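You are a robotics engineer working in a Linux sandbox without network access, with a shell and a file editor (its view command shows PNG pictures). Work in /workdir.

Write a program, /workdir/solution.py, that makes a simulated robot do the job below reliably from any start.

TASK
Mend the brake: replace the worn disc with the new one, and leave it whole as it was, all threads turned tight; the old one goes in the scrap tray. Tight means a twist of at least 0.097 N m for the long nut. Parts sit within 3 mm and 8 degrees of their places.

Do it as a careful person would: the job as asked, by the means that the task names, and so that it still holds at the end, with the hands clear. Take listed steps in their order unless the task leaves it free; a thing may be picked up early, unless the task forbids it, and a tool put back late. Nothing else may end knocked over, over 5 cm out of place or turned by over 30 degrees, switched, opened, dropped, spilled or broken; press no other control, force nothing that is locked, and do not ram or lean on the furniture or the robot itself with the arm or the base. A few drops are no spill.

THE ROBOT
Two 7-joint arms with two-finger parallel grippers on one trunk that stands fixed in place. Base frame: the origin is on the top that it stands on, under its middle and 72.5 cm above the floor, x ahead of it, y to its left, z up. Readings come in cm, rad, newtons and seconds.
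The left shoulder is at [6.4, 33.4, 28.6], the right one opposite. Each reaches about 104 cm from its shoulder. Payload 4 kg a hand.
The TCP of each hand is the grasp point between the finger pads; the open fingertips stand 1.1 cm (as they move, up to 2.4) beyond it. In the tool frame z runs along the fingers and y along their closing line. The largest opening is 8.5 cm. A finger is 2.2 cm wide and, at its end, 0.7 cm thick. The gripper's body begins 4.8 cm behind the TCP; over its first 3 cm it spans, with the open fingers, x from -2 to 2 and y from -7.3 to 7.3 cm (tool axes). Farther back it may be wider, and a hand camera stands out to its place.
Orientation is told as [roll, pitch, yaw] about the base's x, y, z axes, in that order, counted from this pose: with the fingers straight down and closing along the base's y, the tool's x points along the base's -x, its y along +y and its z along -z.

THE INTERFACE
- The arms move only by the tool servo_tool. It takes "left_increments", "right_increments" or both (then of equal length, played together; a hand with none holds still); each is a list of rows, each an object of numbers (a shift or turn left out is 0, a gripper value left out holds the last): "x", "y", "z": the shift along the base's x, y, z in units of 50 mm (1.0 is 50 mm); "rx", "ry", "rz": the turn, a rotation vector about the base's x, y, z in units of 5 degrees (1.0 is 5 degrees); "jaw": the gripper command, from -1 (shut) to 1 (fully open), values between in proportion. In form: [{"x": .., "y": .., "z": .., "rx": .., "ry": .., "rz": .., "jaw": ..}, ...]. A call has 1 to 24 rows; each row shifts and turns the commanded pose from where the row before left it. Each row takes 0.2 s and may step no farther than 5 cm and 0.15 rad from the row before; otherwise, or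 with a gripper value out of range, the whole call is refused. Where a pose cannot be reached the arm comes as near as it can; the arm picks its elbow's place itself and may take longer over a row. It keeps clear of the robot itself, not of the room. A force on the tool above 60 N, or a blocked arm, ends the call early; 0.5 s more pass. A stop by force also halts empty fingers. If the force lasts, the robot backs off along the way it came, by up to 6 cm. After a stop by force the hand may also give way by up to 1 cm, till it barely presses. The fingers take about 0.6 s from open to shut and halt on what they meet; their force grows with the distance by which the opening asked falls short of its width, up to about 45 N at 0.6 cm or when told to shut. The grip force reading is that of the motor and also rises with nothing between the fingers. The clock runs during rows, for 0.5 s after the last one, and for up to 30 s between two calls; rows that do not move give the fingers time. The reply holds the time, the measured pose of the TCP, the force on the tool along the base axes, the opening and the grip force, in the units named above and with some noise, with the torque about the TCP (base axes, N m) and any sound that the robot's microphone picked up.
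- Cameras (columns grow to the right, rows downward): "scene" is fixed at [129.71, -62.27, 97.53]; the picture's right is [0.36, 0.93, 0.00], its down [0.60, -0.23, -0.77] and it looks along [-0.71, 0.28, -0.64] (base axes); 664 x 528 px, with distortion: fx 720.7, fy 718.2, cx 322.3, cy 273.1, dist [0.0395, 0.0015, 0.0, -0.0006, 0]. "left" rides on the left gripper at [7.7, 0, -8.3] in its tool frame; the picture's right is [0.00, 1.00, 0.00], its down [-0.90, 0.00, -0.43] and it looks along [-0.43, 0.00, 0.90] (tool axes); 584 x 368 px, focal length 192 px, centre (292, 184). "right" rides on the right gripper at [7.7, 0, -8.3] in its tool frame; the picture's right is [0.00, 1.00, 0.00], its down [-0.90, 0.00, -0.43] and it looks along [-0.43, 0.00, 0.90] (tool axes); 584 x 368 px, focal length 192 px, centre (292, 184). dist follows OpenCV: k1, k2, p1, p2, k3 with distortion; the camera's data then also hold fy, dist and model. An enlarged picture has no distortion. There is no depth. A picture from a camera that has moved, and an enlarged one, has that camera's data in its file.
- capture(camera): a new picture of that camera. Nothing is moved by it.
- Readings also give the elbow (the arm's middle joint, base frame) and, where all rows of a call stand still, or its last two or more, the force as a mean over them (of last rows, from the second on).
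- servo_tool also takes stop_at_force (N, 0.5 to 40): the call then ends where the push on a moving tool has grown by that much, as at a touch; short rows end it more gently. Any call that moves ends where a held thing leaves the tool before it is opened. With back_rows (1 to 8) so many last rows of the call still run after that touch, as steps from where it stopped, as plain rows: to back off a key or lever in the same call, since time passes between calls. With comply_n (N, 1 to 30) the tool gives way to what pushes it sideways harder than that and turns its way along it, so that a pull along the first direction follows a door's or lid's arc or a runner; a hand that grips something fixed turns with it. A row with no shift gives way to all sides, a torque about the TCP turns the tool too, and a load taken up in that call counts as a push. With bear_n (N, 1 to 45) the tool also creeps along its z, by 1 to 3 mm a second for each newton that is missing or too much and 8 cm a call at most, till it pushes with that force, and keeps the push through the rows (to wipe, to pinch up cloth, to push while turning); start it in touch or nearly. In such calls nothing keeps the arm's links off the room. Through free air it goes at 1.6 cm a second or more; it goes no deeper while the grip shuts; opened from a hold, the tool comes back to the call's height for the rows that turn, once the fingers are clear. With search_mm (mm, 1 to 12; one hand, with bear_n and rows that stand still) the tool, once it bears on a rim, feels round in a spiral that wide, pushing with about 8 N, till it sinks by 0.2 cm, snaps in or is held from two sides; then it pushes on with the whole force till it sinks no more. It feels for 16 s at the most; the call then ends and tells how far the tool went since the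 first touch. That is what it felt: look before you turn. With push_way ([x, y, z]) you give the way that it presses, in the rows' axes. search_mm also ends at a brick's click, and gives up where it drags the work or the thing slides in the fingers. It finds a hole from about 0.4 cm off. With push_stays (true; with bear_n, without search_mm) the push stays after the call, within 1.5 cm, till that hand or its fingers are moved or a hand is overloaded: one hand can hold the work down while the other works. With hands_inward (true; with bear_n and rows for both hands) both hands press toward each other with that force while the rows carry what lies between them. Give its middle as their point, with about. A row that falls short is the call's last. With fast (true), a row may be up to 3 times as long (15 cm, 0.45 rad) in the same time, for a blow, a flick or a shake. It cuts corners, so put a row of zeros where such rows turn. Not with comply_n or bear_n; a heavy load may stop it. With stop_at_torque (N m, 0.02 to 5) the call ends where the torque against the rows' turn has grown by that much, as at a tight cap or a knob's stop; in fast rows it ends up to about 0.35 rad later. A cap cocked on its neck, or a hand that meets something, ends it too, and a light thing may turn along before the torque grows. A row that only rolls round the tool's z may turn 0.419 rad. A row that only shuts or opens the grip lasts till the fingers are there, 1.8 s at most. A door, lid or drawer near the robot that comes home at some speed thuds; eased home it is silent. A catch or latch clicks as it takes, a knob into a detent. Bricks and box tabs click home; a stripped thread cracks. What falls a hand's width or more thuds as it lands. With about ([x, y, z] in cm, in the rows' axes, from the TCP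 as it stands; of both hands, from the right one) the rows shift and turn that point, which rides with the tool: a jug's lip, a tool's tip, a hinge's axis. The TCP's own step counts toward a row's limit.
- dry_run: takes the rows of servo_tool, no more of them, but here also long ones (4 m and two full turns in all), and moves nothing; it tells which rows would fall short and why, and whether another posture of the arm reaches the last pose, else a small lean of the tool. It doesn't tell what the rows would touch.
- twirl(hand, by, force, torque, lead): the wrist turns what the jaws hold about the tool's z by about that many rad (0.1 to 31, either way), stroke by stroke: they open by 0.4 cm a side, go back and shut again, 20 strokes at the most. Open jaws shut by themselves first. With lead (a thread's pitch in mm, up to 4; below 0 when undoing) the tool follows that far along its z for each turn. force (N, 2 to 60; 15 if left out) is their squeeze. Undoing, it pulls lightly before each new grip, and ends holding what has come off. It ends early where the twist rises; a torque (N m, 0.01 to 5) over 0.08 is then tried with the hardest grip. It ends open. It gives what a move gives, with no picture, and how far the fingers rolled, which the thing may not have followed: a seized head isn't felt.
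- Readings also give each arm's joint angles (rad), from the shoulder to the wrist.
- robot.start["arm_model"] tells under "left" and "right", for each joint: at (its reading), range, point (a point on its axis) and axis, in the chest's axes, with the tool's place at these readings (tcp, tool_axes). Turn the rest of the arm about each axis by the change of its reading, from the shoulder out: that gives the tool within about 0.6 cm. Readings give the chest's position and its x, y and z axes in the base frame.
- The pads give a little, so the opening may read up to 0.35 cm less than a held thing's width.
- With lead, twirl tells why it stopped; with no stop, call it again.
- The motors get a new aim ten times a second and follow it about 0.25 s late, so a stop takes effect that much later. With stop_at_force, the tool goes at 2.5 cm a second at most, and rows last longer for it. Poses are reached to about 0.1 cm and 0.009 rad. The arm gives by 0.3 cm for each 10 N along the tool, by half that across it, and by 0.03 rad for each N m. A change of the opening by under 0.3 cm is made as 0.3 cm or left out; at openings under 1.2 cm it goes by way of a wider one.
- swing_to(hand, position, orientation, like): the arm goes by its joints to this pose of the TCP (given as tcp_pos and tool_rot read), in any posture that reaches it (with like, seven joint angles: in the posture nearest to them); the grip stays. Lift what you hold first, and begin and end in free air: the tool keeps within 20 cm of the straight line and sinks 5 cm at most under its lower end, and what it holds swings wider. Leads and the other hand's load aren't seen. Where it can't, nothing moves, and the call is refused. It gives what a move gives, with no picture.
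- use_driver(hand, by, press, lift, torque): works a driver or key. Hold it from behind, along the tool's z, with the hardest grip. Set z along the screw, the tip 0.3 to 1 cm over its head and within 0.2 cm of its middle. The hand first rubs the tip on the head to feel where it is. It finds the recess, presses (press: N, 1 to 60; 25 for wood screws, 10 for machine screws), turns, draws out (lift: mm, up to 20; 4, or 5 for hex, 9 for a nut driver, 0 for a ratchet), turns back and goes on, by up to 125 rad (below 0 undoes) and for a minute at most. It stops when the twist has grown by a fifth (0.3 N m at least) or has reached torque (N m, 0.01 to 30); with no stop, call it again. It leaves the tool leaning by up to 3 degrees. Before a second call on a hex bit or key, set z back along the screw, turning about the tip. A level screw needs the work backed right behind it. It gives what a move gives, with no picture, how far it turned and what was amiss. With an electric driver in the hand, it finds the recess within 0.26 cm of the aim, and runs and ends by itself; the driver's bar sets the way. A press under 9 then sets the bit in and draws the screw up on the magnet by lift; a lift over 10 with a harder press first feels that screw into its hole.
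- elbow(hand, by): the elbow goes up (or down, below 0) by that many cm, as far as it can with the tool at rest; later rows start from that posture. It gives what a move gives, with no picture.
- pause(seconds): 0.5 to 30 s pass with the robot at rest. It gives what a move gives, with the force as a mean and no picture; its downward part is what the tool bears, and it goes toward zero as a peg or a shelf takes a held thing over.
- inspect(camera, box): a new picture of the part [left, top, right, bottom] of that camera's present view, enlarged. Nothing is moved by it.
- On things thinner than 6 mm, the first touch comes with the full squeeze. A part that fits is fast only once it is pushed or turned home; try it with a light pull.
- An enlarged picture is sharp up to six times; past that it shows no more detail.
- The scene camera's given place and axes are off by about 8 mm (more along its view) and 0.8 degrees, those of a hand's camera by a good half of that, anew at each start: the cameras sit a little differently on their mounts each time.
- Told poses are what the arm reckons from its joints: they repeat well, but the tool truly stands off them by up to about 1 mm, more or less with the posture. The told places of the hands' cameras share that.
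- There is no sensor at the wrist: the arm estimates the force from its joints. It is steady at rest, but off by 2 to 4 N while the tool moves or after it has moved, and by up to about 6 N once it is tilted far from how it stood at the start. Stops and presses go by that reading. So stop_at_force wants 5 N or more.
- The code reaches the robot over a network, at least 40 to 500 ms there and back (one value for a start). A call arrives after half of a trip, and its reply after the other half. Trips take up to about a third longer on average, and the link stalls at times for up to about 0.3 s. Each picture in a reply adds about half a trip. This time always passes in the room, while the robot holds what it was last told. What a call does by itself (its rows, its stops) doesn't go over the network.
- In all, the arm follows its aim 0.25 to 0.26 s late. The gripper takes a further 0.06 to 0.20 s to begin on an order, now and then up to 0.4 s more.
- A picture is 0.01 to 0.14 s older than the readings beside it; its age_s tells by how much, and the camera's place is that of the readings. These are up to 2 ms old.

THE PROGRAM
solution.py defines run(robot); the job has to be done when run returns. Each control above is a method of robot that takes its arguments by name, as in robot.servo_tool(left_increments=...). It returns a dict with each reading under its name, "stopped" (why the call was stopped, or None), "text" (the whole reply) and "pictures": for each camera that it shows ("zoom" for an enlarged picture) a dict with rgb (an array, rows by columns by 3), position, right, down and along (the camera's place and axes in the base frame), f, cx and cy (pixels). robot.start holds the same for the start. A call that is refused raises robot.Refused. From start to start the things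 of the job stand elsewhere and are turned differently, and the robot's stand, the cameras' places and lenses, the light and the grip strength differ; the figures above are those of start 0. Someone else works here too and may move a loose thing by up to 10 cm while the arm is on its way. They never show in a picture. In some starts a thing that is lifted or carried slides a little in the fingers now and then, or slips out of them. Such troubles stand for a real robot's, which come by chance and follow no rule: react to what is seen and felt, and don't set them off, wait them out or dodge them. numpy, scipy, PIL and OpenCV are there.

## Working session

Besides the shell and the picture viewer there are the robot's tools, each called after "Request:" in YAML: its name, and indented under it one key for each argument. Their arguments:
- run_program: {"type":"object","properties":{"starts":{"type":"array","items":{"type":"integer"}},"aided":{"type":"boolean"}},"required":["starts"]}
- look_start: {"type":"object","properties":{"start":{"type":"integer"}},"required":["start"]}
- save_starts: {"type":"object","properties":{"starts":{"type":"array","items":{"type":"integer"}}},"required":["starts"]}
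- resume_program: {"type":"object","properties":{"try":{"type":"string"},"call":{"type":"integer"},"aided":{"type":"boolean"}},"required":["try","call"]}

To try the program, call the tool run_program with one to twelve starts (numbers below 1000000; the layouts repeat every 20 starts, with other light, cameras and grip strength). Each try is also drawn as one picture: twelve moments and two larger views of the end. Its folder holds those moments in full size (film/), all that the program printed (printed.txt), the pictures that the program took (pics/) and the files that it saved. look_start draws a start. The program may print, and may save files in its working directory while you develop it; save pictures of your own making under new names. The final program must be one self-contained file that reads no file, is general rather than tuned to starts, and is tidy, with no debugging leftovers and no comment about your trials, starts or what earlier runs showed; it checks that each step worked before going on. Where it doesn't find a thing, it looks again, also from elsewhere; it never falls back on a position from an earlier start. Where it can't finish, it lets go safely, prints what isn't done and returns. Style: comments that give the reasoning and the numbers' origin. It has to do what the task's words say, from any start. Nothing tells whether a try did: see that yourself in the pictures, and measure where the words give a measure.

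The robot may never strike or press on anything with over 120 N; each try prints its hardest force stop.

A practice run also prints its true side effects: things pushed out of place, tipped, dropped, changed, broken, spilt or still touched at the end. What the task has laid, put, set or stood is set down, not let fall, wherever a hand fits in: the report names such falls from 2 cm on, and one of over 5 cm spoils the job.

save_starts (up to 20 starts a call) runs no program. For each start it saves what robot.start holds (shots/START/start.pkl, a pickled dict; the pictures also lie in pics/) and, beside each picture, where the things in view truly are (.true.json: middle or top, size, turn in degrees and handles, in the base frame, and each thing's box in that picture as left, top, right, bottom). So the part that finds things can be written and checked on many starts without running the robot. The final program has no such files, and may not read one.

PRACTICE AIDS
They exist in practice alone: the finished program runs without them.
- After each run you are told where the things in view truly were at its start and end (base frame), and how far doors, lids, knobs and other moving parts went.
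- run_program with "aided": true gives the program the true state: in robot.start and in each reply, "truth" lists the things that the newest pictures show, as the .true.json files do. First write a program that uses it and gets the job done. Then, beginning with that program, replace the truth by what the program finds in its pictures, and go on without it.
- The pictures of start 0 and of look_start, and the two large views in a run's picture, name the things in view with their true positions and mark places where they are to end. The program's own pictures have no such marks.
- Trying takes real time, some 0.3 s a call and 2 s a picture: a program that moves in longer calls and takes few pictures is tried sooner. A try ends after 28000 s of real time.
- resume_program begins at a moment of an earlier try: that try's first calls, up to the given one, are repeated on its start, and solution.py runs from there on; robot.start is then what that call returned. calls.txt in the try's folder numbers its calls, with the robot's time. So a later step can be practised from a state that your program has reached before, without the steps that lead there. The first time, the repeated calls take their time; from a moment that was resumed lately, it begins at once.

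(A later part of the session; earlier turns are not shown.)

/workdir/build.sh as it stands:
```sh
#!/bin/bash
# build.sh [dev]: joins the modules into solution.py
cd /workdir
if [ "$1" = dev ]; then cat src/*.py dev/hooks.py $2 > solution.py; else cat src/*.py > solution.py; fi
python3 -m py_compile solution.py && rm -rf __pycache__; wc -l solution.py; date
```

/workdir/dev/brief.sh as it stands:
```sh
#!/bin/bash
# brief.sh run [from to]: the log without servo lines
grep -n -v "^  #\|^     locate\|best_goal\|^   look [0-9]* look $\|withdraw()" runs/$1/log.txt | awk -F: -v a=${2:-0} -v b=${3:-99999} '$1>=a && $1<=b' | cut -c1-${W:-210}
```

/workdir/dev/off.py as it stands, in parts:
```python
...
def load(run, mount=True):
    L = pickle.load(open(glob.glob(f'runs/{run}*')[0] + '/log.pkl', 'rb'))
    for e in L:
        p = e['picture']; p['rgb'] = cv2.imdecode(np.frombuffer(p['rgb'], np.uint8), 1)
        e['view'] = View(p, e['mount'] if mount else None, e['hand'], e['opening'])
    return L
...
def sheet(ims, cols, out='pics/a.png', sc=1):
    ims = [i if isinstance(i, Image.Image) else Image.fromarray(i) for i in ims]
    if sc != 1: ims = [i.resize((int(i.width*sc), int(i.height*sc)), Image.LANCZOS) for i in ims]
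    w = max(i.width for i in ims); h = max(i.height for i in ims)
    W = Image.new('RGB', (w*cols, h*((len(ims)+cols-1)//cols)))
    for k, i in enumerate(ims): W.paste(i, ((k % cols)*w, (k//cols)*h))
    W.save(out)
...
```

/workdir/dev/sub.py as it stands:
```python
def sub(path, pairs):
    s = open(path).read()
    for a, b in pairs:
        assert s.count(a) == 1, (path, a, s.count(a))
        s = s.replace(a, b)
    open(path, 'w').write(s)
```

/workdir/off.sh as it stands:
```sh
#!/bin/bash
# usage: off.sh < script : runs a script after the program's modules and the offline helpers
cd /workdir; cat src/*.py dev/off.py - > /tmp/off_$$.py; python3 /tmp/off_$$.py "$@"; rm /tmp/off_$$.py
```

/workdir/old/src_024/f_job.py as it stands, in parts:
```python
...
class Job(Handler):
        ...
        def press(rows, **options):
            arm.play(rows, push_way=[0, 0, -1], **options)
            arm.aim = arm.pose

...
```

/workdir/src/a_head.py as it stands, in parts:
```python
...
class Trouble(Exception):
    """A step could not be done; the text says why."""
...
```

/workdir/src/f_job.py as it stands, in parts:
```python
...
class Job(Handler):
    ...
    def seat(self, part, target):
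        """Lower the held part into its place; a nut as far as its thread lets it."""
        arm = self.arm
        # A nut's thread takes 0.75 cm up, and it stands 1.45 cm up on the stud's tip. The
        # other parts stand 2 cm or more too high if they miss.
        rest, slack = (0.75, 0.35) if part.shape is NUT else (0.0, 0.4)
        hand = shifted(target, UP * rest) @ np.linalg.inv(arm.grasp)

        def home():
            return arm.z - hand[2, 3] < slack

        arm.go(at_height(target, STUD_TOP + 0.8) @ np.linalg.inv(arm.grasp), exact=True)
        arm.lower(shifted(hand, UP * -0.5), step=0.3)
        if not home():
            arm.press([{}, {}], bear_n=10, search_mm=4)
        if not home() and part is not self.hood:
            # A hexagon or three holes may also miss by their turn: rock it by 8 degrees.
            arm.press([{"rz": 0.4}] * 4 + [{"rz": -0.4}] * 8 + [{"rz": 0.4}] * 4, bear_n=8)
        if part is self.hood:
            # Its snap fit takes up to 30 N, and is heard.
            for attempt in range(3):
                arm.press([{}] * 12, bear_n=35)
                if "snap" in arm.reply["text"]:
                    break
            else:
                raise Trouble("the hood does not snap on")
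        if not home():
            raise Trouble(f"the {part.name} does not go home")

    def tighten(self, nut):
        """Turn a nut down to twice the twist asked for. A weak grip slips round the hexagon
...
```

```bash
cd /workdir; sed -n "335,382p" runs/036_start2017/log.txt | grep -v "best_goal" | cut -c1-260; ./off.sh <<'E'
L = load('036_start2017')
sheet([L[k]['view'].rgb for k in (59,60,61,62,63,64)], 3, sc=0.75)
E
```

```text
 best_hold(long nut 1) -> ([21.9,-5.41,0.63]@[96.7,0.0,90.0],.,[0.0,1.73,2.82]@[-90.0,-35.0,0.0]) 
  #192 901s travel<_chaos_travel<approach n22  p[28.81,-4.53,5.19] r[0.009,0.96,0.129] F[0.5,-2.6,0.1] o2.59 q[0.1,1.4,-1.0,1.3,0.3,1.6,2.2]  
   look 60 look 
     locate ([21.98,-5.46,0.63]@[97.7,0.0,90.0],0.77)
  #194 902s go<approach<pick n1  p[27.3,-4.75,4.07] r[0.007,0.958,0.144] F[1.0,0.2,-0.3] o2.59 q[0.1,1.4,-1.0,1.4,0.3,1.5,2.2]  
  #195 904s lower<approach<pick n9 {'stop_at_force': 6.0} p[25.76,-4.87,3.12] r[0.009,0.958,0.144] F[1.0,-2.3,0.4] o2.59 q[0.1,1.4,-1.0,1.4,0.3,1.5,2.2] stopped in row 7 (right hand): the force on the tool changed by as much as was asked; the commanded pose no
  #196 906s lower<approach<pick n5 {'stop_at_force': 6.0} p[25.78,-4.84,3.12] r[0.01,0.958,0.145] F[2.2,-3.3,0.7] o2.59 q[0.1,1.4,-1.0,1.4,0.3,1.5,2.2] stopped in row 3 (right hand): the force on the tool changed by as much as was asked; the commanded pose now
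  #197 906s jaw<let_go<pick n1  p[25.78,-4.83,3.11] r[0.01,0.96,0.147] F[1.8,-3.4,2.4] o2.59 q[0.1,1.4,-1.0,1.4,0.3,1.5,2.2]  
  #198 908s go<let_go<pick n6  p[29.93,-4.32,5.9] r[0.009,0.959,0.143] F[-0.3,-1.5,-1.4] o2.59 q[0.1,1.4,-1.0,1.3,0.3,1.6,2.2]  
 best_hold(long nut 1) -> ([21.98,-5.46,0.63]@[97.7,0.0,90.0],.,[0.0,1.73,2.82]@[-90.0,-35.0,0.0]) 
  #199 909s travel<_chaos_travel<approach n3  p[28.88,-4.54,5.15] r[-0.005,0.955,0.131] F[1.7,-0.9,-2.4] o2.59 q[0.1,1.4,-1.0,1.3,0.3,1.6,2.2]  
   look 61 look 
     locate ([21.95,-5.49,0.63]@[99.7,0.0,90.0],0.75)
  #201 911s go<approach<pick n1  p[27.17,-4.65,3.95] r[-0.011,0.964,0.159] F[0.6,-2.1,-1.4] o2.59 q[0.2,1.4,-1.0,1.4,0.3,1.5,2.2]  
  #202 911s go<approach<pick n1  p[27.14,-4.54,4.1] r[0.01,0.956,0.175] F[1.3,-1.4,-1.9] o2.59 q[0.2,1.4,-1.0,1.4,0.3,1.5,2.2]  
  #203 914s lower<approach<pick n9 {'stop_at_force': 6.0} p[25.68,-4.79,3.12] r[0.01,0.956,0.175] F[1.0,-1.8,0.6] o2.59 q[0.2,1.4,-1.0,1.4,0.3,1.5,2.2] stopped in row 8 (right hand): the force on the tool changed by as much as was asked; the commanded pose now
  #204 915s lower<approach<pick n5 {'stop_at_force': 6.0} p[25.66,-4.78,3.11] r[0.017,0.955,0.178] F[1.7,-3.0,-0.1] o2.59 q[0.2,1.4,-1.0,1.4,0.3,1.5,2.2] stopped in row 3 (right hand): the force on the tool changed by as much as was asked; the commanded pose n
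  #205 916s jaw<let_go<pick n1  p[25.65,-4.76,3.13] r[0.002,0.953,0.175] F[0.7,-2.1,-0.9] o2.59 q[0.2,1.4,-1.0,1.4,0.4,1.5,2.2]  
  #206 917s go<let_go<pick n6  p[29.73,-4.1,5.95] r[0.0,0.958,0.169] F[0.1,-1.6,-0.3] o2.59 q[0.2,1.4,-1.0,1.3,0.3,1.6,2.2]  
 best_hold(long nut 1) -> ([21.95,-5.49,0.63]@[99.7,0.0,90.0],.,[0.0,2.05,2.5]@[90.0,55.0,-0.0]) 
  #207 923s travel<_chaos_travel<approach n24  p[27.89,-5.32,9.16] r[0.003,-0.299,-2.365] F[0.9,-3.1,0.2] o2.59 q[0.9,0.6,0.1,1.8,-0.1,1.0,-0.0]  
  #208 925s travel<_chaos_travel<approach n6  p[27.29,-4.53,6.71] r[0.0,-0.61,-2.974] F[1.4,-0.7,-1.3] o2.59 q[0.8,0.8,0.1,1.7,-0.4,1.2,-0.2]  
   look 62 look 
     locate ([21.89,-5.57,0.63]@[99.0,0.0,90.0],0.80)
  #210 926s go<approach<pick n1  p[26.08,-4.92,5.11] r[0.0,-0.611,-2.981] F[0.7,0.0,0.0] o2.59 q[0.8,0.8,0.1,1.7,-0.4,1.2,-0.2]  
  #211 928s lower<approach<pick n9 {'stop_at_force': 6.0} p[24.91,-5.06,3.39] r[0.0,-0.611,-2.981] F[1.5,-0.5,0.6] o2.59 q[0.8,0.9,0.1,1.8,-0.4,1.1,-0.2] stopped in row 8 (right hand): the force on the tool changed by as much as was asked; the commanded pose n
  #212 929s lower<approach<pick n2 {'stop_at_force': 6.0} p[24.91,-5.08,3.39] r[-0.007,-0.606,-2.978] F[1.8,0.1,1.3] o2.59 q[0.8,0.9,0.1,1.8,-0.4,1.1,-0.2] stopped in row 2 (right hand): the force on the tool changed by as much as was asked; the commanded pose
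  #213 930s jaw<let_go<pick n1  p[24.91,-5.07,3.39] r[-0.005,-0.606,-2.977] F[1.7,0.3,1.3] o2.59 q[0.8,0.9,0.1,1.8,-0.4,1.1,-0.2]  
  #214 932s go<let_go<pick n6  p[27.77,-4.63,7.45] r[-0.005,-0.606,-2.979] F[-0.3,-0.6,-1.1] o2.59 q[0.7,0.8,0.1,1.7,-0.4,1.3,-0.2]  
 best_hold(long nut 1) -> ([21.89,-5.57,0.63]@[99.0,0.0,90.0],.,[0.0,2.05,2.5]@[90.0,55.0,-0.0]) 
  #215 933s travel<_chaos_travel<approach n2  p[27.09,-4.7,6.75] r[0.009,-0.613,-2.995] F[1.3,-1.8,-0.7] o2.59 q[0.8,0.8,0.1,1.7,-0.4,1.2,-0.3]  
   look 63 look 
     locate ([21.89,-5.57,0.63]@[99.0,0.0,90.0],0.80)
  #217 934s go<approach<pick n1  p[25.99,-4.9,5.13] r[0.009,-0.613,-2.995] F[0.2,-0.6,-0.8] o2.59 q[0.8,0.8,0.1,1.7,-0.4,1.2,-0.2]  
  #218 936s lower<approach<pick n9 {'stop_at_force': 6.0} p[24.84,-5.03,3.39] r[0.007,-0.613,-2.995] F[-0.2,-0.1,-0.2] o2.59 q[0.8,0.9,0.1,1.8,-0.4,1.1,-0.2] stopped in row 8 (right hand): the force on the tool changed by as much as was asked; the commanded po
  #219 937s lower<approach<pick n2 {'stop_at_force': 6.0} p[24.85,-5.04,3.39] r[0.004,-0.609,-2.993] F[-0.1,-0.3,0.3] o2.59 q[0.8,0.9,0.1,1.8,-0.4,1.1,-0.2] stopped in row 2 (right hand): the force on the tool changed by as much as was asked; the commanded pos
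  #220 938s jaw<let_go<pick n1  p[24.85,-5.04,3.39] r[0.003,-0.611,-2.993] F[0.0,-0.3,0.2] o2.59 q[0.8,0.9,0.1,1.8,-0.4,1.1,-0.2]  
  #221 940s go<let_go<pick n6  p[27.73,-4.64,7.47] r[0.003,-0.609,-2.994] F[0.2,0.1,-1.6] o2.59 q[0.7,0.8,0.1,1.7,-0.4,1.3,-0.3]  
 best_hold(long nut 1) -> None 
 pick(long nut 1) -> False 
 best_hold(long nut 1) -> ([23.86,-5.26,0.63]@[-81.0,0.0,90.0],.,[0.0,1.9,1.0]@[180.0,0.0,90.0]) 
  #222 944s travel<_chaos_travel<approach n17  p[22.88,-5.44,7.51] r[-0.004,0.002,1.733] F[1.7,0.9,-0.6] o3.08 q[1.5,0.5,0.7,2.2,-0.6,0.6,-1.8]  
   look 64 look 
     locate ([23.88,-5.31,0.63]@[-82.4,0.0,90.0],0.75)
  #224 945s go<approach<pick n1  p[22.91,-5.5,5.56] r[0.002,0.003,1.71] F[0.9,-0.1,0.4] o3.08 q[1.5,0.6,0.6,2.3,-0.7,0.5,-1.8]  
  #225 947s lower<approach<pick n8 {'stop_at_force': 6.0} p[22.91,-5.4,2.49] r[0.004,0.002,1.71] F[2.3,-0.8,-1.3] o3.08 q[1.4,0.6,0.5,2.3,-0.8,0.4,-1.7]  
  #226 949s jaw<pick<<genexpr> n1  p[22.88,-5.42,2.45] r[0.002,0.002,1.706] F[2.1,-0.9,-2.1] o1.99 q[1.4,0.6,0.5,2.3,-0.8,0.4,-1.7]  
 pick(long nut 1) -> True 
```

View /workdir/pics/a.png

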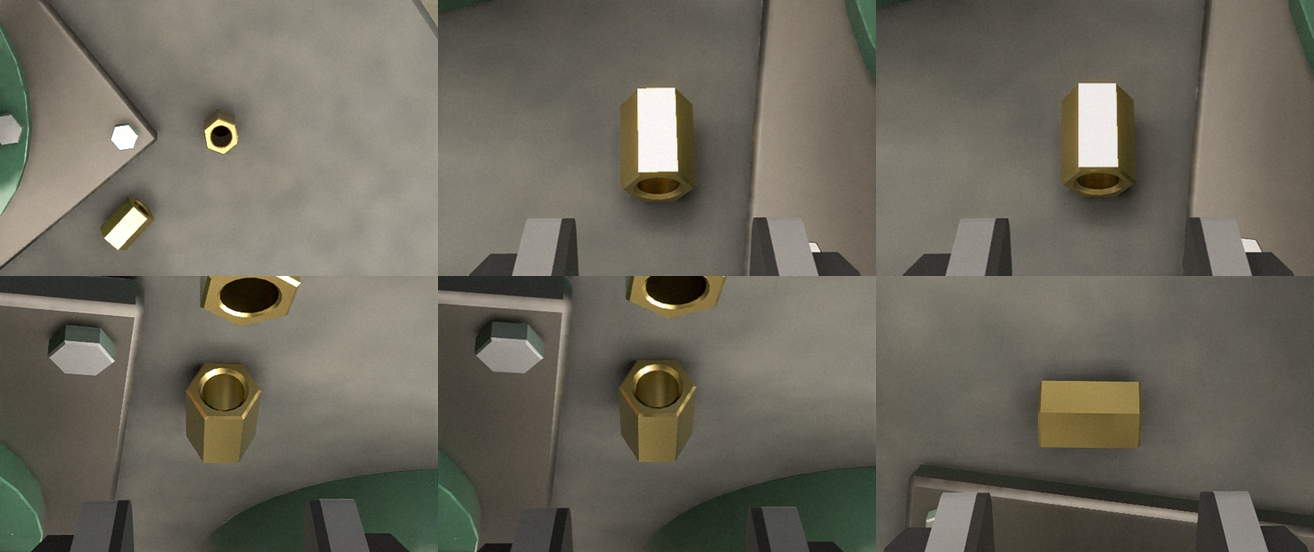

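```bash
cd /workdir; PYTHONDONTWRITEBYTECODE=1 PYTHONPATH=dev python3 - <<'E'
from sub import sub
sub('src/f_job.py', [("""        if not home() and part is not self.hood:
            # A hexagon or three holes may also miss by their turn: rock it by 8 degrees.
            arm.press([{"rz": 0.4}] * 4 + [{"rz": -0.4}] * 8 + [{"rz": 0.4}] * 4, bear_n=8)
        if part is self.hood:
            # Its snap fit takes up to 30 N, and is heard.
            for attempt in range(3):
                arm.press([{}] * 12, bear_n=35)
                if "snap" in arm.reply["text"]:
                    break
            else:
                raise Trouble("the hood does not snap on")
        if not home():
""", """        if part is self.hood:
            # Its snap fit takes up to 30 N, and is heard.
            for attempt in range(3):
                arm.press([{}] * 12, bear_n=35)
                if "snap" in arm.reply["text"]:
                    return
            raise Trouble("the hood does not snap on")
        if not home():
            # A hexagon or three holes may also miss by their turn: rock it by 8 degrees.
            arm.press([{"rz": 0.4}] * 4 + [{"rz": -0.4}] * 8 + [{"rz": 0.4}] * 4, bear_n=8)
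        if not home():
""")])
E
cat dev/chaos_big.py dev/chaos_nut.py; ./build.sh dev dev/chaos_big.py
```

```text
CHAOS.update(p=0.4, most=3, only=('hood', 'disc', 'magnet'))
CHAOS.update(p=0.5, most=3, only=["nut"])
2289 solution.py
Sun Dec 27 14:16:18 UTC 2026
```

Request:
run_program:
  starts: [320,321,323,326,327,328,331,332,334,335,337,339]
  aided: true

```text
start 320: the program ran to its end; ended at 2343 s after 525 calls; force stops 0; side effects: none; picture: runs/039_start320/film.png
truly, at the start (base frame, cm): new disc middle [20.6, -31.5, 1.1], turned -94.0 degrees; brake hood middle [35.0, -18.0, 14.0], turned 0.0 degrees; scrap tray top [65.0, -18.7, 0.4], turned -8.0 degrees; leaflet middle [38.6, 8.5, 13.3], turned 10.0 degrees
truly, at the end (base frame, cm): new disc middle [35.0, -18.0, 11.6], turned -121.0 degrees; brake hood middle [35.0, -18.0, 14.0], turned -7.0 degrees; worn disc middle [65.1, -18.8, 1.5], turned -6.0 degrees; scrap tray top [65.0, -18.9, 0.4], turned -8.0 degrees; leaflet middle [38.6, 8.5, 13.3], turned 10.0 degrees
Trying again: the magnet slipped out of the fingers.
Trying again: the new disc is not where it was.
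Trying again: the hood slipped out of the fingers.
Trying again: the hood slipped out of the fingers.

start 321: the program ran to its end; ended at 2002 s after 478 calls; force stops 0; side effects: bk worn was dropped, not set down; bk hood was dropped, not set down; bk magnet was dropped, not set down; picture: runs/039_start321/film.png
truly, at the start (base frame, cm): new disc middle [31.2, -17.4, 1.1], turned 9.0 degrees; brake hood middle [55.0, -18.0, 14.0], turned 0.0 degrees; scrap tray top [85.7, -13.1, 0.4], turned -14.0 degrees; leaflet middle [48.1, 11.7, 13.3], turned -14.0 degrees
truly, at the end (base frame, cm): new disc middle [31.2, -17.4, 1.1], turned 9.0 degrees; brake magnet middle [26.4, -4.7, 2.0], turned 36.0 degrees; long nut middle [68.8, -10.1, 1.0], turned -149.0 degrees; long nut middle [27.7, 0.5, 0.7], turned -80.0 degrees; long nut middle [35.9, -5.6, 1.0], turned -112.0 degrees; brake hood middle [84.3, -28.1, 4.3], turned 140.0 degrees; worn disc middle [70.8, -28.1, 1.1], turned 14.0 degrees; scrap tray top [89.5, -13.2, 0.4], turned -8.0 degrees; leaflet middle [48.1, 11.7, 13.3], turned -14.0 degrees
Trying again: the hood slipped out of the fingers.
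Trying again: the magnet slipped out of the fingers.
Trying again: the worn disc slipped out of the fingers.
Trying again: the tray is out of reach with this hold.
Trying again: the worn disc doesn't reach the tray's floor.
Trying again: the worn disc doesn't reach the tray's floor.
Trying again: the worn disc doesn't reach the tray's floor.
Trying again: the worn disc doesn't reach the tray's floor.
Trying again: the worn disc doesn't reach the tray's floor.
Trying again: the worn disc doesn't reach the tray's floor.
Trying again: the worn disc doesn't reach the tray's floor.
Trying again: the worn disc doesn't reach the tray's floor.
Trying again: the worn disc doesn't reach the tray's floor.
Stopped: the worn disc doesn't reach the tray's floor. Not done: put the worn disc in the scrap tray; fit the new disc; fit the magnet; fit the long nut 1; fit the long nut 2; fit the long nut 3; fit the hood

start 323: the program ran to its end; ended at 1252 s after 285 calls; force stops 0; side effects: none; picture: runs/039_start323/film.png
truly, at the start (base frame, cm): new disc middle [25.8, -24.3, 1.1], turned -57.0 degrees; brake hood middle [45.0, -18.0, 14.0], turned 0.0 degrees; scrap tray top [63.5, -13.6, 0.4], turned 4.0 degrees; leaflet middle [27.9, 12.9, 13.3], turned 0.0 degrees; scrap tray middle [63.5, -13.6, 1.8], turned 4.0 degrees
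truly, at the end (base frame, cm): new disc middle [45.0, -18.0, 11.6], turned -59.0 degrees; brake magnet middle [45.0, -17.0, 13.3], turned 0.0 degrees; long nut middle [45.0, -13.0, 14.3], turned -138.0 degrees; long nut middle [15.8, -19.3, 0.7], turned -2.0 degrees; long nut middle [57.9, -25.9, 1.0], turned 121.0 degrees; brake hood middle [60.9, 3.1, 4.3], turned 15.0 degrees; worn disc middle [60.2, -14.1, 1.5], turned -9.0 degrees; scrap tray top [63.5, -13.6, 0.4], turned 4.0 degrees; scrap tray middle [63.5, -13.6, 1.8], turned 4.0 degrees; leaflet middle [27.9, 12.9, 13.3], turned 0.0 degrees
Trying again: the worn disc slipped out of the fingers.
Trying again: the magnet slipped out of the fingers.
Trying again: the magnet slipped out of the fingers.
Stopped: there is no free place on the bench for the long nut 2. Not done: fit the long nut 2; fit the long nut 3; fit the hood

start 326: the program ran to its end; ended at 2816 s after 419 calls; force stops 0; side effects: none; picture: runs/039_start326/film.png
truly, at the start (base frame, cm): new disc middle [15.7, -22.7, 1.1], turned 153.0 degrees; brake hood middle [35.0, -18.0, 14.0], turned 0.0 degrees; scrap tray top [62.7, -23.3, 0.4], turned 4.0 degrees; leaflet middle [35.4, 8.7, 13.3], turned 18.0 degrees; scrap tray middle [62.7, -23.3, 1.8], turned 4.0 degrees
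truly, at the end (base frame, cm): brake hood middle [35.0, -18.0, 14.0], turned 1.0 degrees; worn disc middle [63.2, -24.3, 1.5], turned -27.0 degrees; scrap tray top [63.8, -26.0, 0.4], turned 7.0 degrees; leaflet middle [35.4, 8.7, 13.3], turned 18.0 degrees
Trying again: the worn disc slipped out of the fingers.
Trying again: the new disc slipped out of the fingers.
Trying again: the magnet slipped out of the fingers.

start 327: the program ran to its end; ended at 2801 s after 542 calls; force stops 0; side effects: none; picture: runs/039_start327/film.png
truly, at the start (base frame, cm): new disc middle [32.5, -32.4, 1.1], turned -42.0 degrees; brake hood middle [35.0, -18.0, 14.0], turned 0.0 degrees; scrap tray top [67.4, -28.3, 0.4], turned 4.0 degrees; leaflet middle [30.7, 5.5, 13.3], turned -11.0 degrees
truly, at the end (base frame, cm): new disc middle [35.0, -18.0, 11.6], turned 1.0 degrees; brake hood middle [35.0, -18.0, 14.0], turned 152.0 degrees; worn disc middle [70.6, -30.4, 1.5], turned -132.0 degrees; scrap tray top [70.6, -30.3, 0.4], turned 3.0 degrees; leaflet middle [30.7, 5.5, 13.3], turned -11.0 degrees
Trying again: the hood slipped out of the fingers.
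Trying again: the magnet slipped out of the fingers.
Trying again: the worn disc slipped out of the fingers.
Trying again: the hood is not where it was.
Trying again: the hood is not where it was.
Trying again: the hood is not where it was.
Trying again: the right hand stopped 0.3 cm short: None.
Trying again: the hood is not where it was.
Trying again: the hood slipped out of the fingers.
Trying again: the hood is not where it was.
Trying again: the hood is not where it was.
Trying again: the hand can't get there: out of reach.

start 328: the program ran to its end; ended at 13183 s after 1761 calls; force stops 0; side effects: none; picture: runs/039_start328/film.png
truly, at the start (base frame, cm): new disc middle [22.0, -29.5, 1.1], turned 73.0 degrees; brake hood middle [45.0, -18.0, 14.0], turned 0.0 degrees; scrap tray top [72.0, -16.4, 0.4], turned 12.0 degrees; leaflet middle [41.6, 4.8, 13.3], turned -3.0 degrees; scrap tray middle [72.0, -16.4, 1.8], turned 12.0 degrees
truly, at the end (base frame, cm): new disc middle [22.0, -29.5, 1.1], turned 73.0 degrees; brake magnet middle [77.9, -16.6, 2.4], turned 19.0 degrees; long nut middle [60.9, -26.0, 1.0], turned -120.0 degrees; long nut middle [57.0, -27.0, 1.0], turned 151.0 degrees; long nut middle [60.0, -15.0, 1.0], turned -179.0 degrees; brake hood middle [29.1, -15.1, 4.3], turned 18.0 degrees; worn disc middle [67.0, -31.1, 1.1], turned -32.0 degrees; scrap tray top [77.0, -16.7, 0.4], turned 26.0 degrees; leaflet middle [41.6, 4.8, 13.3], turned -3.0 degrees
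Trying again: the magnet slipped out of the fingers.
Trying again: the worn disc doesn't reach the tray's floor.
Trying again: the worn disc slipped out of the fingers.
Trying again: the worn disc doesn't reach the tray's floor.
Trying again: the magnet is not where it was.
Trying again: the worn disc slipped out of the fingers.
Trying again: the worn disc doesn't reach the tray's floor.
Trying again: the worn disc doesn't reach the tray's floor.
Trying again: the worn disc doesn't reach the tray's floor.
Trying again: the worn disc doesn't reach the tray's floor.
Trying again: the worn disc doesn't reach the tray's floor.
Trying again: the worn disc doesn't reach the tray's floor.
Stopped: the worn disc doesn't reach the tray's floor. Not done: put the worn disc in the scrap tray; fit the new disc; fit the magnet; fit the long nut 1; fit the long nut 2; fit the long nut 3; fit the hood

start 331: the program ran to its end; ended at 1748 s after 297 calls; force stops 0; side effects: none; picture: runs/039_start331/film.png
truly, at the start (base frame, cm): new disc middle [23.2, -34.0, 1.1], turned -131.0 degrees; brake hood middle [13.0, -15.0, 14.0], turned 90.0 degrees; scrap tray top [16.6, 12.6, 0.4], turned 96.0 degrees
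truly, at the end (base frame, cm): long nut middle [8.0, -15.0, 14.3], turned 68.0 degrees; long nut middle [15.5, -10.7, 14.3], turned -113.0 degrees; brake hood middle [13.0, -15.0, 14.0], turned 91.0 degrees; worn disc middle [17.6, 10.2, 1.5], turned 16.0 degrees; scrap tray top [16.6, 13.3, 0.4], turned 95.0 degrees
Trying again: the magnet slipped out of the fingers.
Trying again: the worn disc slipped out of the fingers.
Trying again: the tray is out of reach with this hold.
Trying again: the worn disc slipped out of the fingers.

start 332: the program ran to its end; ended at 4413 s after 447 calls; force stops 0; side effects: none; picture: runs/039_start332/film.png
truly, at the start (base frame, cm): new disc middle [24.1, -27.1, 1.1], turned -45.0 degrees; brake hood middle [45.0, -18.0, 14.0], turned 0.0 degrees; scrap tray top [74.5, -12.0, 0.4], turned -7.0 degrees; leaflet middle [33.7, 13.0, 13.3], turned -16.0 degrees
truly, at the end (base frame, cm): new disc middle [45.0, -18.0, 11.6], turned 59.0 degrees; brake magnet middle [3.9, -9.6, 2.0], turned -154.0 degrees; long nut middle [58.8, -8.9, 1.0], turned -149.0 degrees; long nut middle [31.7, -5.9, 1.0], turned -179.0 degrees; long nut middle [59.9, -15.8, 1.0], turned -179.0 degrees; brake hood middle [67.1, -28.2, 4.3], turned -12.0 degrees; worn disc middle [74.6, -12.1, 1.5], turned -6.0 degrees; scrap tray top [74.5, -12.0, 0.4], turned -7.0 degrees; leaflet middle [33.7, 13.0, 13.3], turned -16.0 degrees
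Trying again: the hood slipped out of the fingers.
Trying again: the magnet slipped out of the fingers.
Trying again: the magnet slipped out of the fingers.
Trying again: the new disc slipped out of the fingers.
Stopped: the magnet is not to be seen. Not done: fit the magnet; fit the long nut 1; fit the long nut 2; fit the long nut 3; fit the hood

start 334: the program ran to its end; ended at 1542 s after 244 calls; force stops 0; side effects: bk worn was dropped, not set down; picture: runs/039_start334/film.png
truly, at the start (base frame, cm): new disc middle [20.1, -22.3, 1.1], turned 164.0 degrees; brake hood middle [45.0, -18.0, 14.0], turned 0.0 degrees; scrap tray top [65.4, -25.7, 0.4], turned -18.0 degrees; leaflet middle [29.7, 4.6, 13.3], turned -4.0 degrees
truly, at the end (base frame, cm): new disc middle [45.0, -18.0, 11.6], turned 121.0 degrees; brake hood middle [45.0, -18.0, 14.0], turned 2.0 degrees; worn disc middle [63.7, -26.0, 1.5], turned 21.0 degrees; scrap tray top [65.4, -25.7, 0.4], turned -19.0 degrees; leaflet middle [29.7, 4.6, 13.3], turned -4.0 degrees; scrap tray middle [65.4, -25.7, 1.8], turned -19.0 degrees
Trying again: the hood slipped out of the fingers.
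Trying again: the worn disc slipped out of the fingers.
Trying again: the magnet is not where it was.

start 335: the program ran to its end; ended at 2254 s after 334 calls; force stops 0; side effects: bk hood on the floor; bk scrap is still touched; picture: runs/039_start335/film.png
truly, at the start (base frame, cm): new disc middle [25.9, -40.4, 1.1], turned -98.0 degrees; brake hood middle [18.0, -15.0, 14.0], turned 90.0 degrees; scrap tray top [19.3, 16.4, 0.4], turned 113.0 degrees
truly, at the end (base frame, cm): new disc middle [18.0, -15.0, 11.6], turned -151.0 degrees; brake magnet middle [17.0, -15.1, 13.3], turned 90.0 degrees; long nut middle [13.0, -15.0, 14.3], turned -111.0 degrees; long nut middle [20.5, -19.3, 14.3], turned -110.0 degrees; long nut middle [20.5, -10.7, 14.3], turned -111.0 degrees; worn disc middle [18.0, 21.4, 1.5], turned 129.0 degrees; scrap tray top [16.8, 23.6, 0.4], turned 113.0 degrees; leaflet middle [-14.0, -27.9, 13.3], turned 99.0 degrees
Trying again: the hood slipped out of the fingers.
Trying again: the magnet slipped out of the fingers.
Trying again: the magnet slipped out of the fingers.
Stopped: the hood is out of reach. Not done: fit the hood

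start 337: the program ran to its end; ended at 1761 s after 314 calls; force stops 0; side effects: none; picture: runs/039_start337/film.png
truly, at the start (base frame, cm): new disc middle [27.0, -11.0, 1.1], turned 166.0 degrees; brake hood middle [18.0, 5.0, 14.0], turned 90.0 degrees; scrap tray top [22.0, 24.3, 0.4], turned 91.0 degrees
truly, at the end (base frame, cm): new disc middle [18.0, 5.0, 11.6], turned -152.0 degrees; brake hood middle [18.0, 5.0, 14.0], turned 92.0 degrees; worn disc middle [22.0, 24.2, 1.5], turned 105.0 degrees; scrap tray top [22.0, 24.3, 0.4], turned 91.0 degrees; scrap tray middle [22.0, 24.3, 1.8], turned 91.0 degrees
Trying again: the magnet slipped out of the fingers.
Trying again: the magnet slipped out of the fingers.
Trying again: the magnet slipped out of the fingers.
Trying again: the hood is not where it was.

start 339: the program ran to its end; ended at 1752 s after 328 calls; force stops 0; side effects: none; picture: runs/039_start339/film.png
truly, at the start (base frame, cm): new disc middle [22.9, -21.8, 1.1], turned 56.0 degrees; brake hood middle [45.0, -18.0, 14.0], turned 0.0 degrees; scrap tray top [77.0, -11.6, 0.4], turned -6.0 degrees; leaflet middle [35.3, 7.6, 13.3], turned 19.0 degrees
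truly, at the end (base frame, cm): brake hood middle [45.0, -18.0, 14.0], turned 2.0 degrees; worn disc middle [76.7, -12.7, 1.5], turned 176.0 degrees; scrap tray top [77.0, -11.6, 0.4], turned -6.0 degrees; leaflet middle [35.3, 7.6, 13.3], turned 19.0 degrees
Trying again: the worn disc slipped out of the fingers.
Trying again: the new disc slipped out of the fingers.
Trying again: the new disc slipped out of the fingers.
```

```bash
cd /workdir; W=190 dev/brief.sh 039_start321 | grep -v "check_grasp .* fit\|pick(\|take_off\|best_hold" | sed -n '1,175p' | cut -c1-175 | awk 'NR>20'
```

```text
56: identify(hood) -> False [59.1  4.9  4.3] None mounted False
58: identify(hood) -> False [41.7 10.9  4.3] None mounted False
60: identify(hood) -> False [27.5 13.7  4.3] None mounted False
62: identify(hood) -> False [10.4 37.   4.3] None mounted False
66: identify(hood) -> False [ 58.4 -16.6   4.3] None mounted False
68: identify(hood) -> False [ 52.6 -19.9   4.3] None mounted False
70: identify(hood) -> False [ 47.6 -15.8   4.3] None mounted False
72: identify(hood) -> False [ 80.4 -13.2   4.3] None mounted False
75: identify(hood) -> False [ 86.  -29.    4.3] None mounted False
80: identify(hood) -> False [ 55.1 -17.3   4.3] None mounted False
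83: identify(hood) -> False [ 51.9 -14.7   4.3] None mounted False
85: identify(hood) -> False [ 80.4 -16.9   4.3] None mounted False
87: identify(hood) -> False [60.1  1.1  4.3] None mounted False
90: identify(hood) -> True [ 85.2 -26.8   4.3] [84.34,-28.1,8.55]@[0.0,0.0,180.0] mounted False
91: hunt(hood) -> None [84.34,-28.1,8.55]@[0.0,0.0,180.0]
92: recover() -> None 
94:STEP 2 take off the long nut 1
96:   look 28 uncover 
113:   look 30 check_grasp [('nut', (54.9, -13.0, 17.1), 40.0, 1)]
118:   look 31 check_grasp [('nut', (68.8, -10.1, 5.3), -149.0, 0)]
125: set_down() -> True 
126:   look 32 look [('nut', (68.8, -10.1, 1.0), -149.0, 0)]
128: park() -> True 
130:STEP 3 take off the long nut 2
143:   look 34 check_grasp [('nut', (50.7, -20.5, 17.1), 49.0, 0)]
148:   look 35 check_grasp [('nut', (41.9, -7.0, 5.4), -149.0, 1)]
155: set_down() -> True 
156:   look 36 look [('nut', (42.0, -7.1, 1.0), -149.0, 0)]
158: park() -> True 
160:STEP 4 take off the long nut 3
173:   look 38 check_grasp [('nut', (59.4, -20.6, 17.0), 29.0, 2)]
178:   look 39 check_grasp [('nut', (37.8, -11.1, 5.2), -150.0, 1)]
185: set_down() -> True 
186:   look 40 look [('nut', (37.7, -11.1, 1.0), -150.0, 0)]
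188: park() -> True 
190:STEP 5 take off the magnet
201:   look 42 check_grasp [('magnet', (54.9, -16.9, 17.9), 0.0, 0)]
204:CHAOS magnet [46.09,-10.79,17.77]@[15.1,0.1,-0.0]
206: TROUBLE in set_down the magnet slipped out of the fingers
207: TROUBLE in park the magnet slipped out of the fingers
209:STATE recover 114
213:   look 43 look [('magnet', (26.4, -4.7, 2.0), 36.0, 0), ('nut', (27.7, 0.5, 0.7), -80.0, 90), ('nut', (35.9, -5.6, 1.0), -112.0, 0)]
215: identify(magnet) -> False [ 54.8 -18.1  14. ] None mounted False
217: identify(magnet) -> False [ 55.1 -22.    2. ] None mounted False
219: identify(magnet) -> False [ 32.6 -16.8   2. ] None mounted False
222: identify(magnet) -> True [27.3 -5.5  2. ] [27.02,-5.46,0.0]@[36.0,0.0,0.0] mounted False
223: hunt(magnet) -> None [27.02,-5.46,0.0]@[36.0,0.0,0.0]
227: identify(long nut 3) -> False [ 37.8 -11.    1. ] None mounted False
230: identify(long nut 3) -> True [35.6 -5.6  1. ] [35.94,-5.54,0.0]@[8.0,0.0,0.0] mounted False
231: hunt(long nut 3) -> None [35.94,-5.54,0.0]@[8.0,0.0,0.0]
237: identify(new disc) -> True [ 31.3 -17.3   1. ] [31.16,-17.34,0.0]@[10.9,0.0,0.0] mounted False
238: hunt(new disc) -> None [31.16,-17.34,0.0]@[10.9,0.0,0.0]
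239: recover() -> None 
241:STEP 6 put the worn disc in the scrap tray
242:STATE step 128
244:   look 53 uncover 
255:   look 55 check_grasp [('disc', (55.0, -17.9, 17.1), 0.0, 0)]
258:CHAOS worn disc [60.26,-16.81,17.75]@[-3.7,-0.0,0.0]
260: TROUBLE in scrap the worn disc slipped out of the fingers
261:STATE recover 138
265:   look 56 look [('disc', (74.2, -15.0, 1.1), -145.0, 0), ('tray', (89.5, -13.2, 1.8), -8.0, 0)]
267: identify(worn disc) -> False [ 54.8 -18.1  14. ] None mounted False
269: identify(worn disc) -> False [ 51.3 -19.    1. ] None mounted False
280: take_bearings(worn disc) -> None [74.12,-14.95,0.05]@[-24.0,0.4,-0.7]
281: identify(worn disc) -> True [ 74.5 -15.2   1. ] [74.12,-14.95,0.05]@[-24.0,0.4,-0.7] mounted False
282: hunt(worn disc) -> None [74.12,-14.95,0.05]@[-24.0,0.4,-0.7]
286: identify(hood) -> False [ 80.6 -28.4   4.3] None mounted False
288: identify(hood) -> False [ 71.6 -14.6   4.3] None mounted False
290: identify(hood) -> False [ 61.1 -22.8   4.3] None mounted False
292: identify(hood) -> False [ 61.8 -19.1   4.3] None mounted False
295: identify(hood) -> False [ 54.5 -18.7   4.3] None mounted False
298: identify(hood) -> False [52.8 -9.2  4.3] None mounted False
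300: identify(hood) -> False [58.5  5.4  4.3] None mounted False
315: take_bearings(hood) -> None [84.28,-28.09,8.61]@[0.0,0.6,-179.8]
316: identify(hood) -> True [ 85.9 -28.6   4.3] [84.28,-28.09,8.61]@[0.0,0.6,-179.8] mounted False
317: hunt(hood) -> None [84.28,-28.09,8.61]@[0.0,0.6,-179.8]
322: identify(long nut 1) -> True [ 68.9 -10.2   1. ] [68.79,-10.08,0.0]@[30.7,0.0,0.0] mounted False
323: hunt(long nut 1) -> None [68.79,-10.08,0.0]@[30.7,0.0,0.0]
324: recover() -> None 
335:   look 76 check_grasp [('disc', (74.2, -14.9, 2.6), -145.0, 0)]
339:   look 77 check_grasp [('disc', (83.3, -12.8, 9.4), -134.0, 1)]
344: TROUBLE in scrap the tray is out of reach with this hold
345:STATE recover 179
347:   look 79 check_grasp [('disc', (83.3, -12.8, 10.8), -134.0, 1)]
351:   look 80 check_grasp [('disc', (71.8, -22.1, 5.3), -165.0, 1)]
358: set_down() -> True 
359:   look 81 look [('disc', (71.9, -22.1, 1.1), -165.0, 0)]
361: park() -> True 
364: recover() -> None 
374:   look 83 check_grasp [('disc', (71.8, -22.0, 2.5), -165.0, 0)]
378:   look 84 check_grasp [('disc', (87.5, -12.8, 9.4), -158.0, 6), ('sleeve', (100.4, 29.0, 2.9), -116.0, 0)]
384:   look 86 check_grasp [('disc', (89.7, -13.1, 8.9), -160.0, 8)]
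386:   look 87 look [('disc', (89.7, -13.1, 8.8), -160.0, 8)]
389:   look 88 check_grasp [('disc', (89.6, -13.1, 5.8), -160.0, 8)]
395: set_down() -> False 
396: TROUBLE in scrap the worn disc doesn't reach the tray's floor
397:STATE recover 209
399:   look 89 check_grasp [('disc', (89.6, -13.0, 6.7), -160.0, 7)]
403:   look 90 check_grasp [('disc', (70.9, -28.1, 5.3), -119.0, 2)]
410: set_down() -> True 
411:   look 91 look [('disc', (70.8, -28.1, 1.1), -119.0, 0)]
413: park() -> True 
416: recover() -> None 
427:   look 93 check_grasp [('disc', (70.8, -28.1, 2.5), -119.0, 0)]
431:   look 94 check_grasp [('disc', (89.4, -14.2, 8.9), -174.0, 8)]
436:   look 96 check_grasp [('disc', (89.4, -14.1, 6.5), -174.0, 8)]
442: set_down() -> False 
443: TROUBLE in scrap the worn disc doesn't reach the tray's floor
444:STATE recover 237
446:   look 97 check_grasp [('disc', (89.4, -14.1, 7.5), -174.0, 4)]
450:   look 98 check_grasp [('disc', (70.9, -28.1, 5.3), -104.0, 2)]
457: set_down() -> True 
458:   look 99 look [('disc', (70.9, -28.1, 1.1), -104.0, 0)]
460: park() -> True 
463: recover() -> None 
474:   look 101 check_grasp [('disc', (70.7, -28.1, 2.4), -103.0, 1)]
478:   look 102 check_grasp [('disc', (89.6, -13.0, 8.8), -130.0, 8)]
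483:   look 104 check_grasp [('disc', (89.5, -13.0, 5.9), -130.0, 8)]
489: set_down() -> False 
490: TROUBLE in scrap the worn disc doesn't reach the tray's floor
491:STATE recover 265
493:   look 105 check_grasp [('disc', (89.5, -13.1, 6.8), -130.0, 7)]
497:   look 106 check_grasp [('disc', (70.8, -28.1, 5.3), -90.0, 1)]
504: set_down() -> True 
505:   look 107 look [('disc', (70.8, -28.1, 1.1), -90.0, 0)]
507: park() -> True 
510: recover() -> None 
521:   look 109 check_grasp [('disc', (70.8, -28.1, 2.5), -89.0, 0)]
525:   look 110 check_grasp [('disc', (89.6, -13.1, 8.9), -115.0, 8)]
527:   look 111 look [('disc', (89.6, -13.1, 8.8), -115.0, 8)]
530:   look 112 check_grasp [('disc', (89.6, -13.1, 5.9), -115.0, 8)]
536: set_down() -> False 
537: TROUBLE in scrap the worn disc doesn't reach the tray's floor
538:STATE recover 293
540:   look 113 check_grasp [('disc', (89.6, -13.1, 6.8), -116.0, 7)]
544:   look 114 check_grasp [('disc', (70.8, -28.2, 5.1), -75.0, 1)]
551: set_down() -> True 
552:   look 115 look [('disc', (70.8, -28.2, 1.1), -75.0, 0)]
554: park() -> True 
557: recover() -> None 
568:   look 117 check_grasp [('disc', (70.8, -28.2, 2.6), -75.0, 0)]
572:   look 118 check_grasp [('disc', (89.6, -13.1, 8.9), -100.0, 8)]
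577:   look 120 check_grasp [('disc', (89.6, -13.1, 5.9), -100.0, 8)]
583: set_down() -> False 
584: TROUBLE in scrap the worn disc doesn't reach the tray's floor
585:STATE recover 321
587:   look 121 check_grasp [('disc', (89.6, -13.0, 6.8), -100.0, 6)]
591:   look 122 check_grasp [('disc', (70.8, -28.1, 5.3), -60.0, 1)]
598: set_down() -> True 
599:   look 123 look [('disc', (70.8, -28.1, 1.1), -60.0, 0)]
601: park() -> True 
604: recover() -> None 
615:   look 125 check_grasp [('disc', (70.8, -28.1, 2.5), -60.0, 0)]
619:   look 126 check_grasp [('disc', (89.6, -13.1, 8.8), -85.0, 8)]
624:   look 128 check_grasp [('disc', (89.6, -13.1, 5.9), -85.0, 8)]
```

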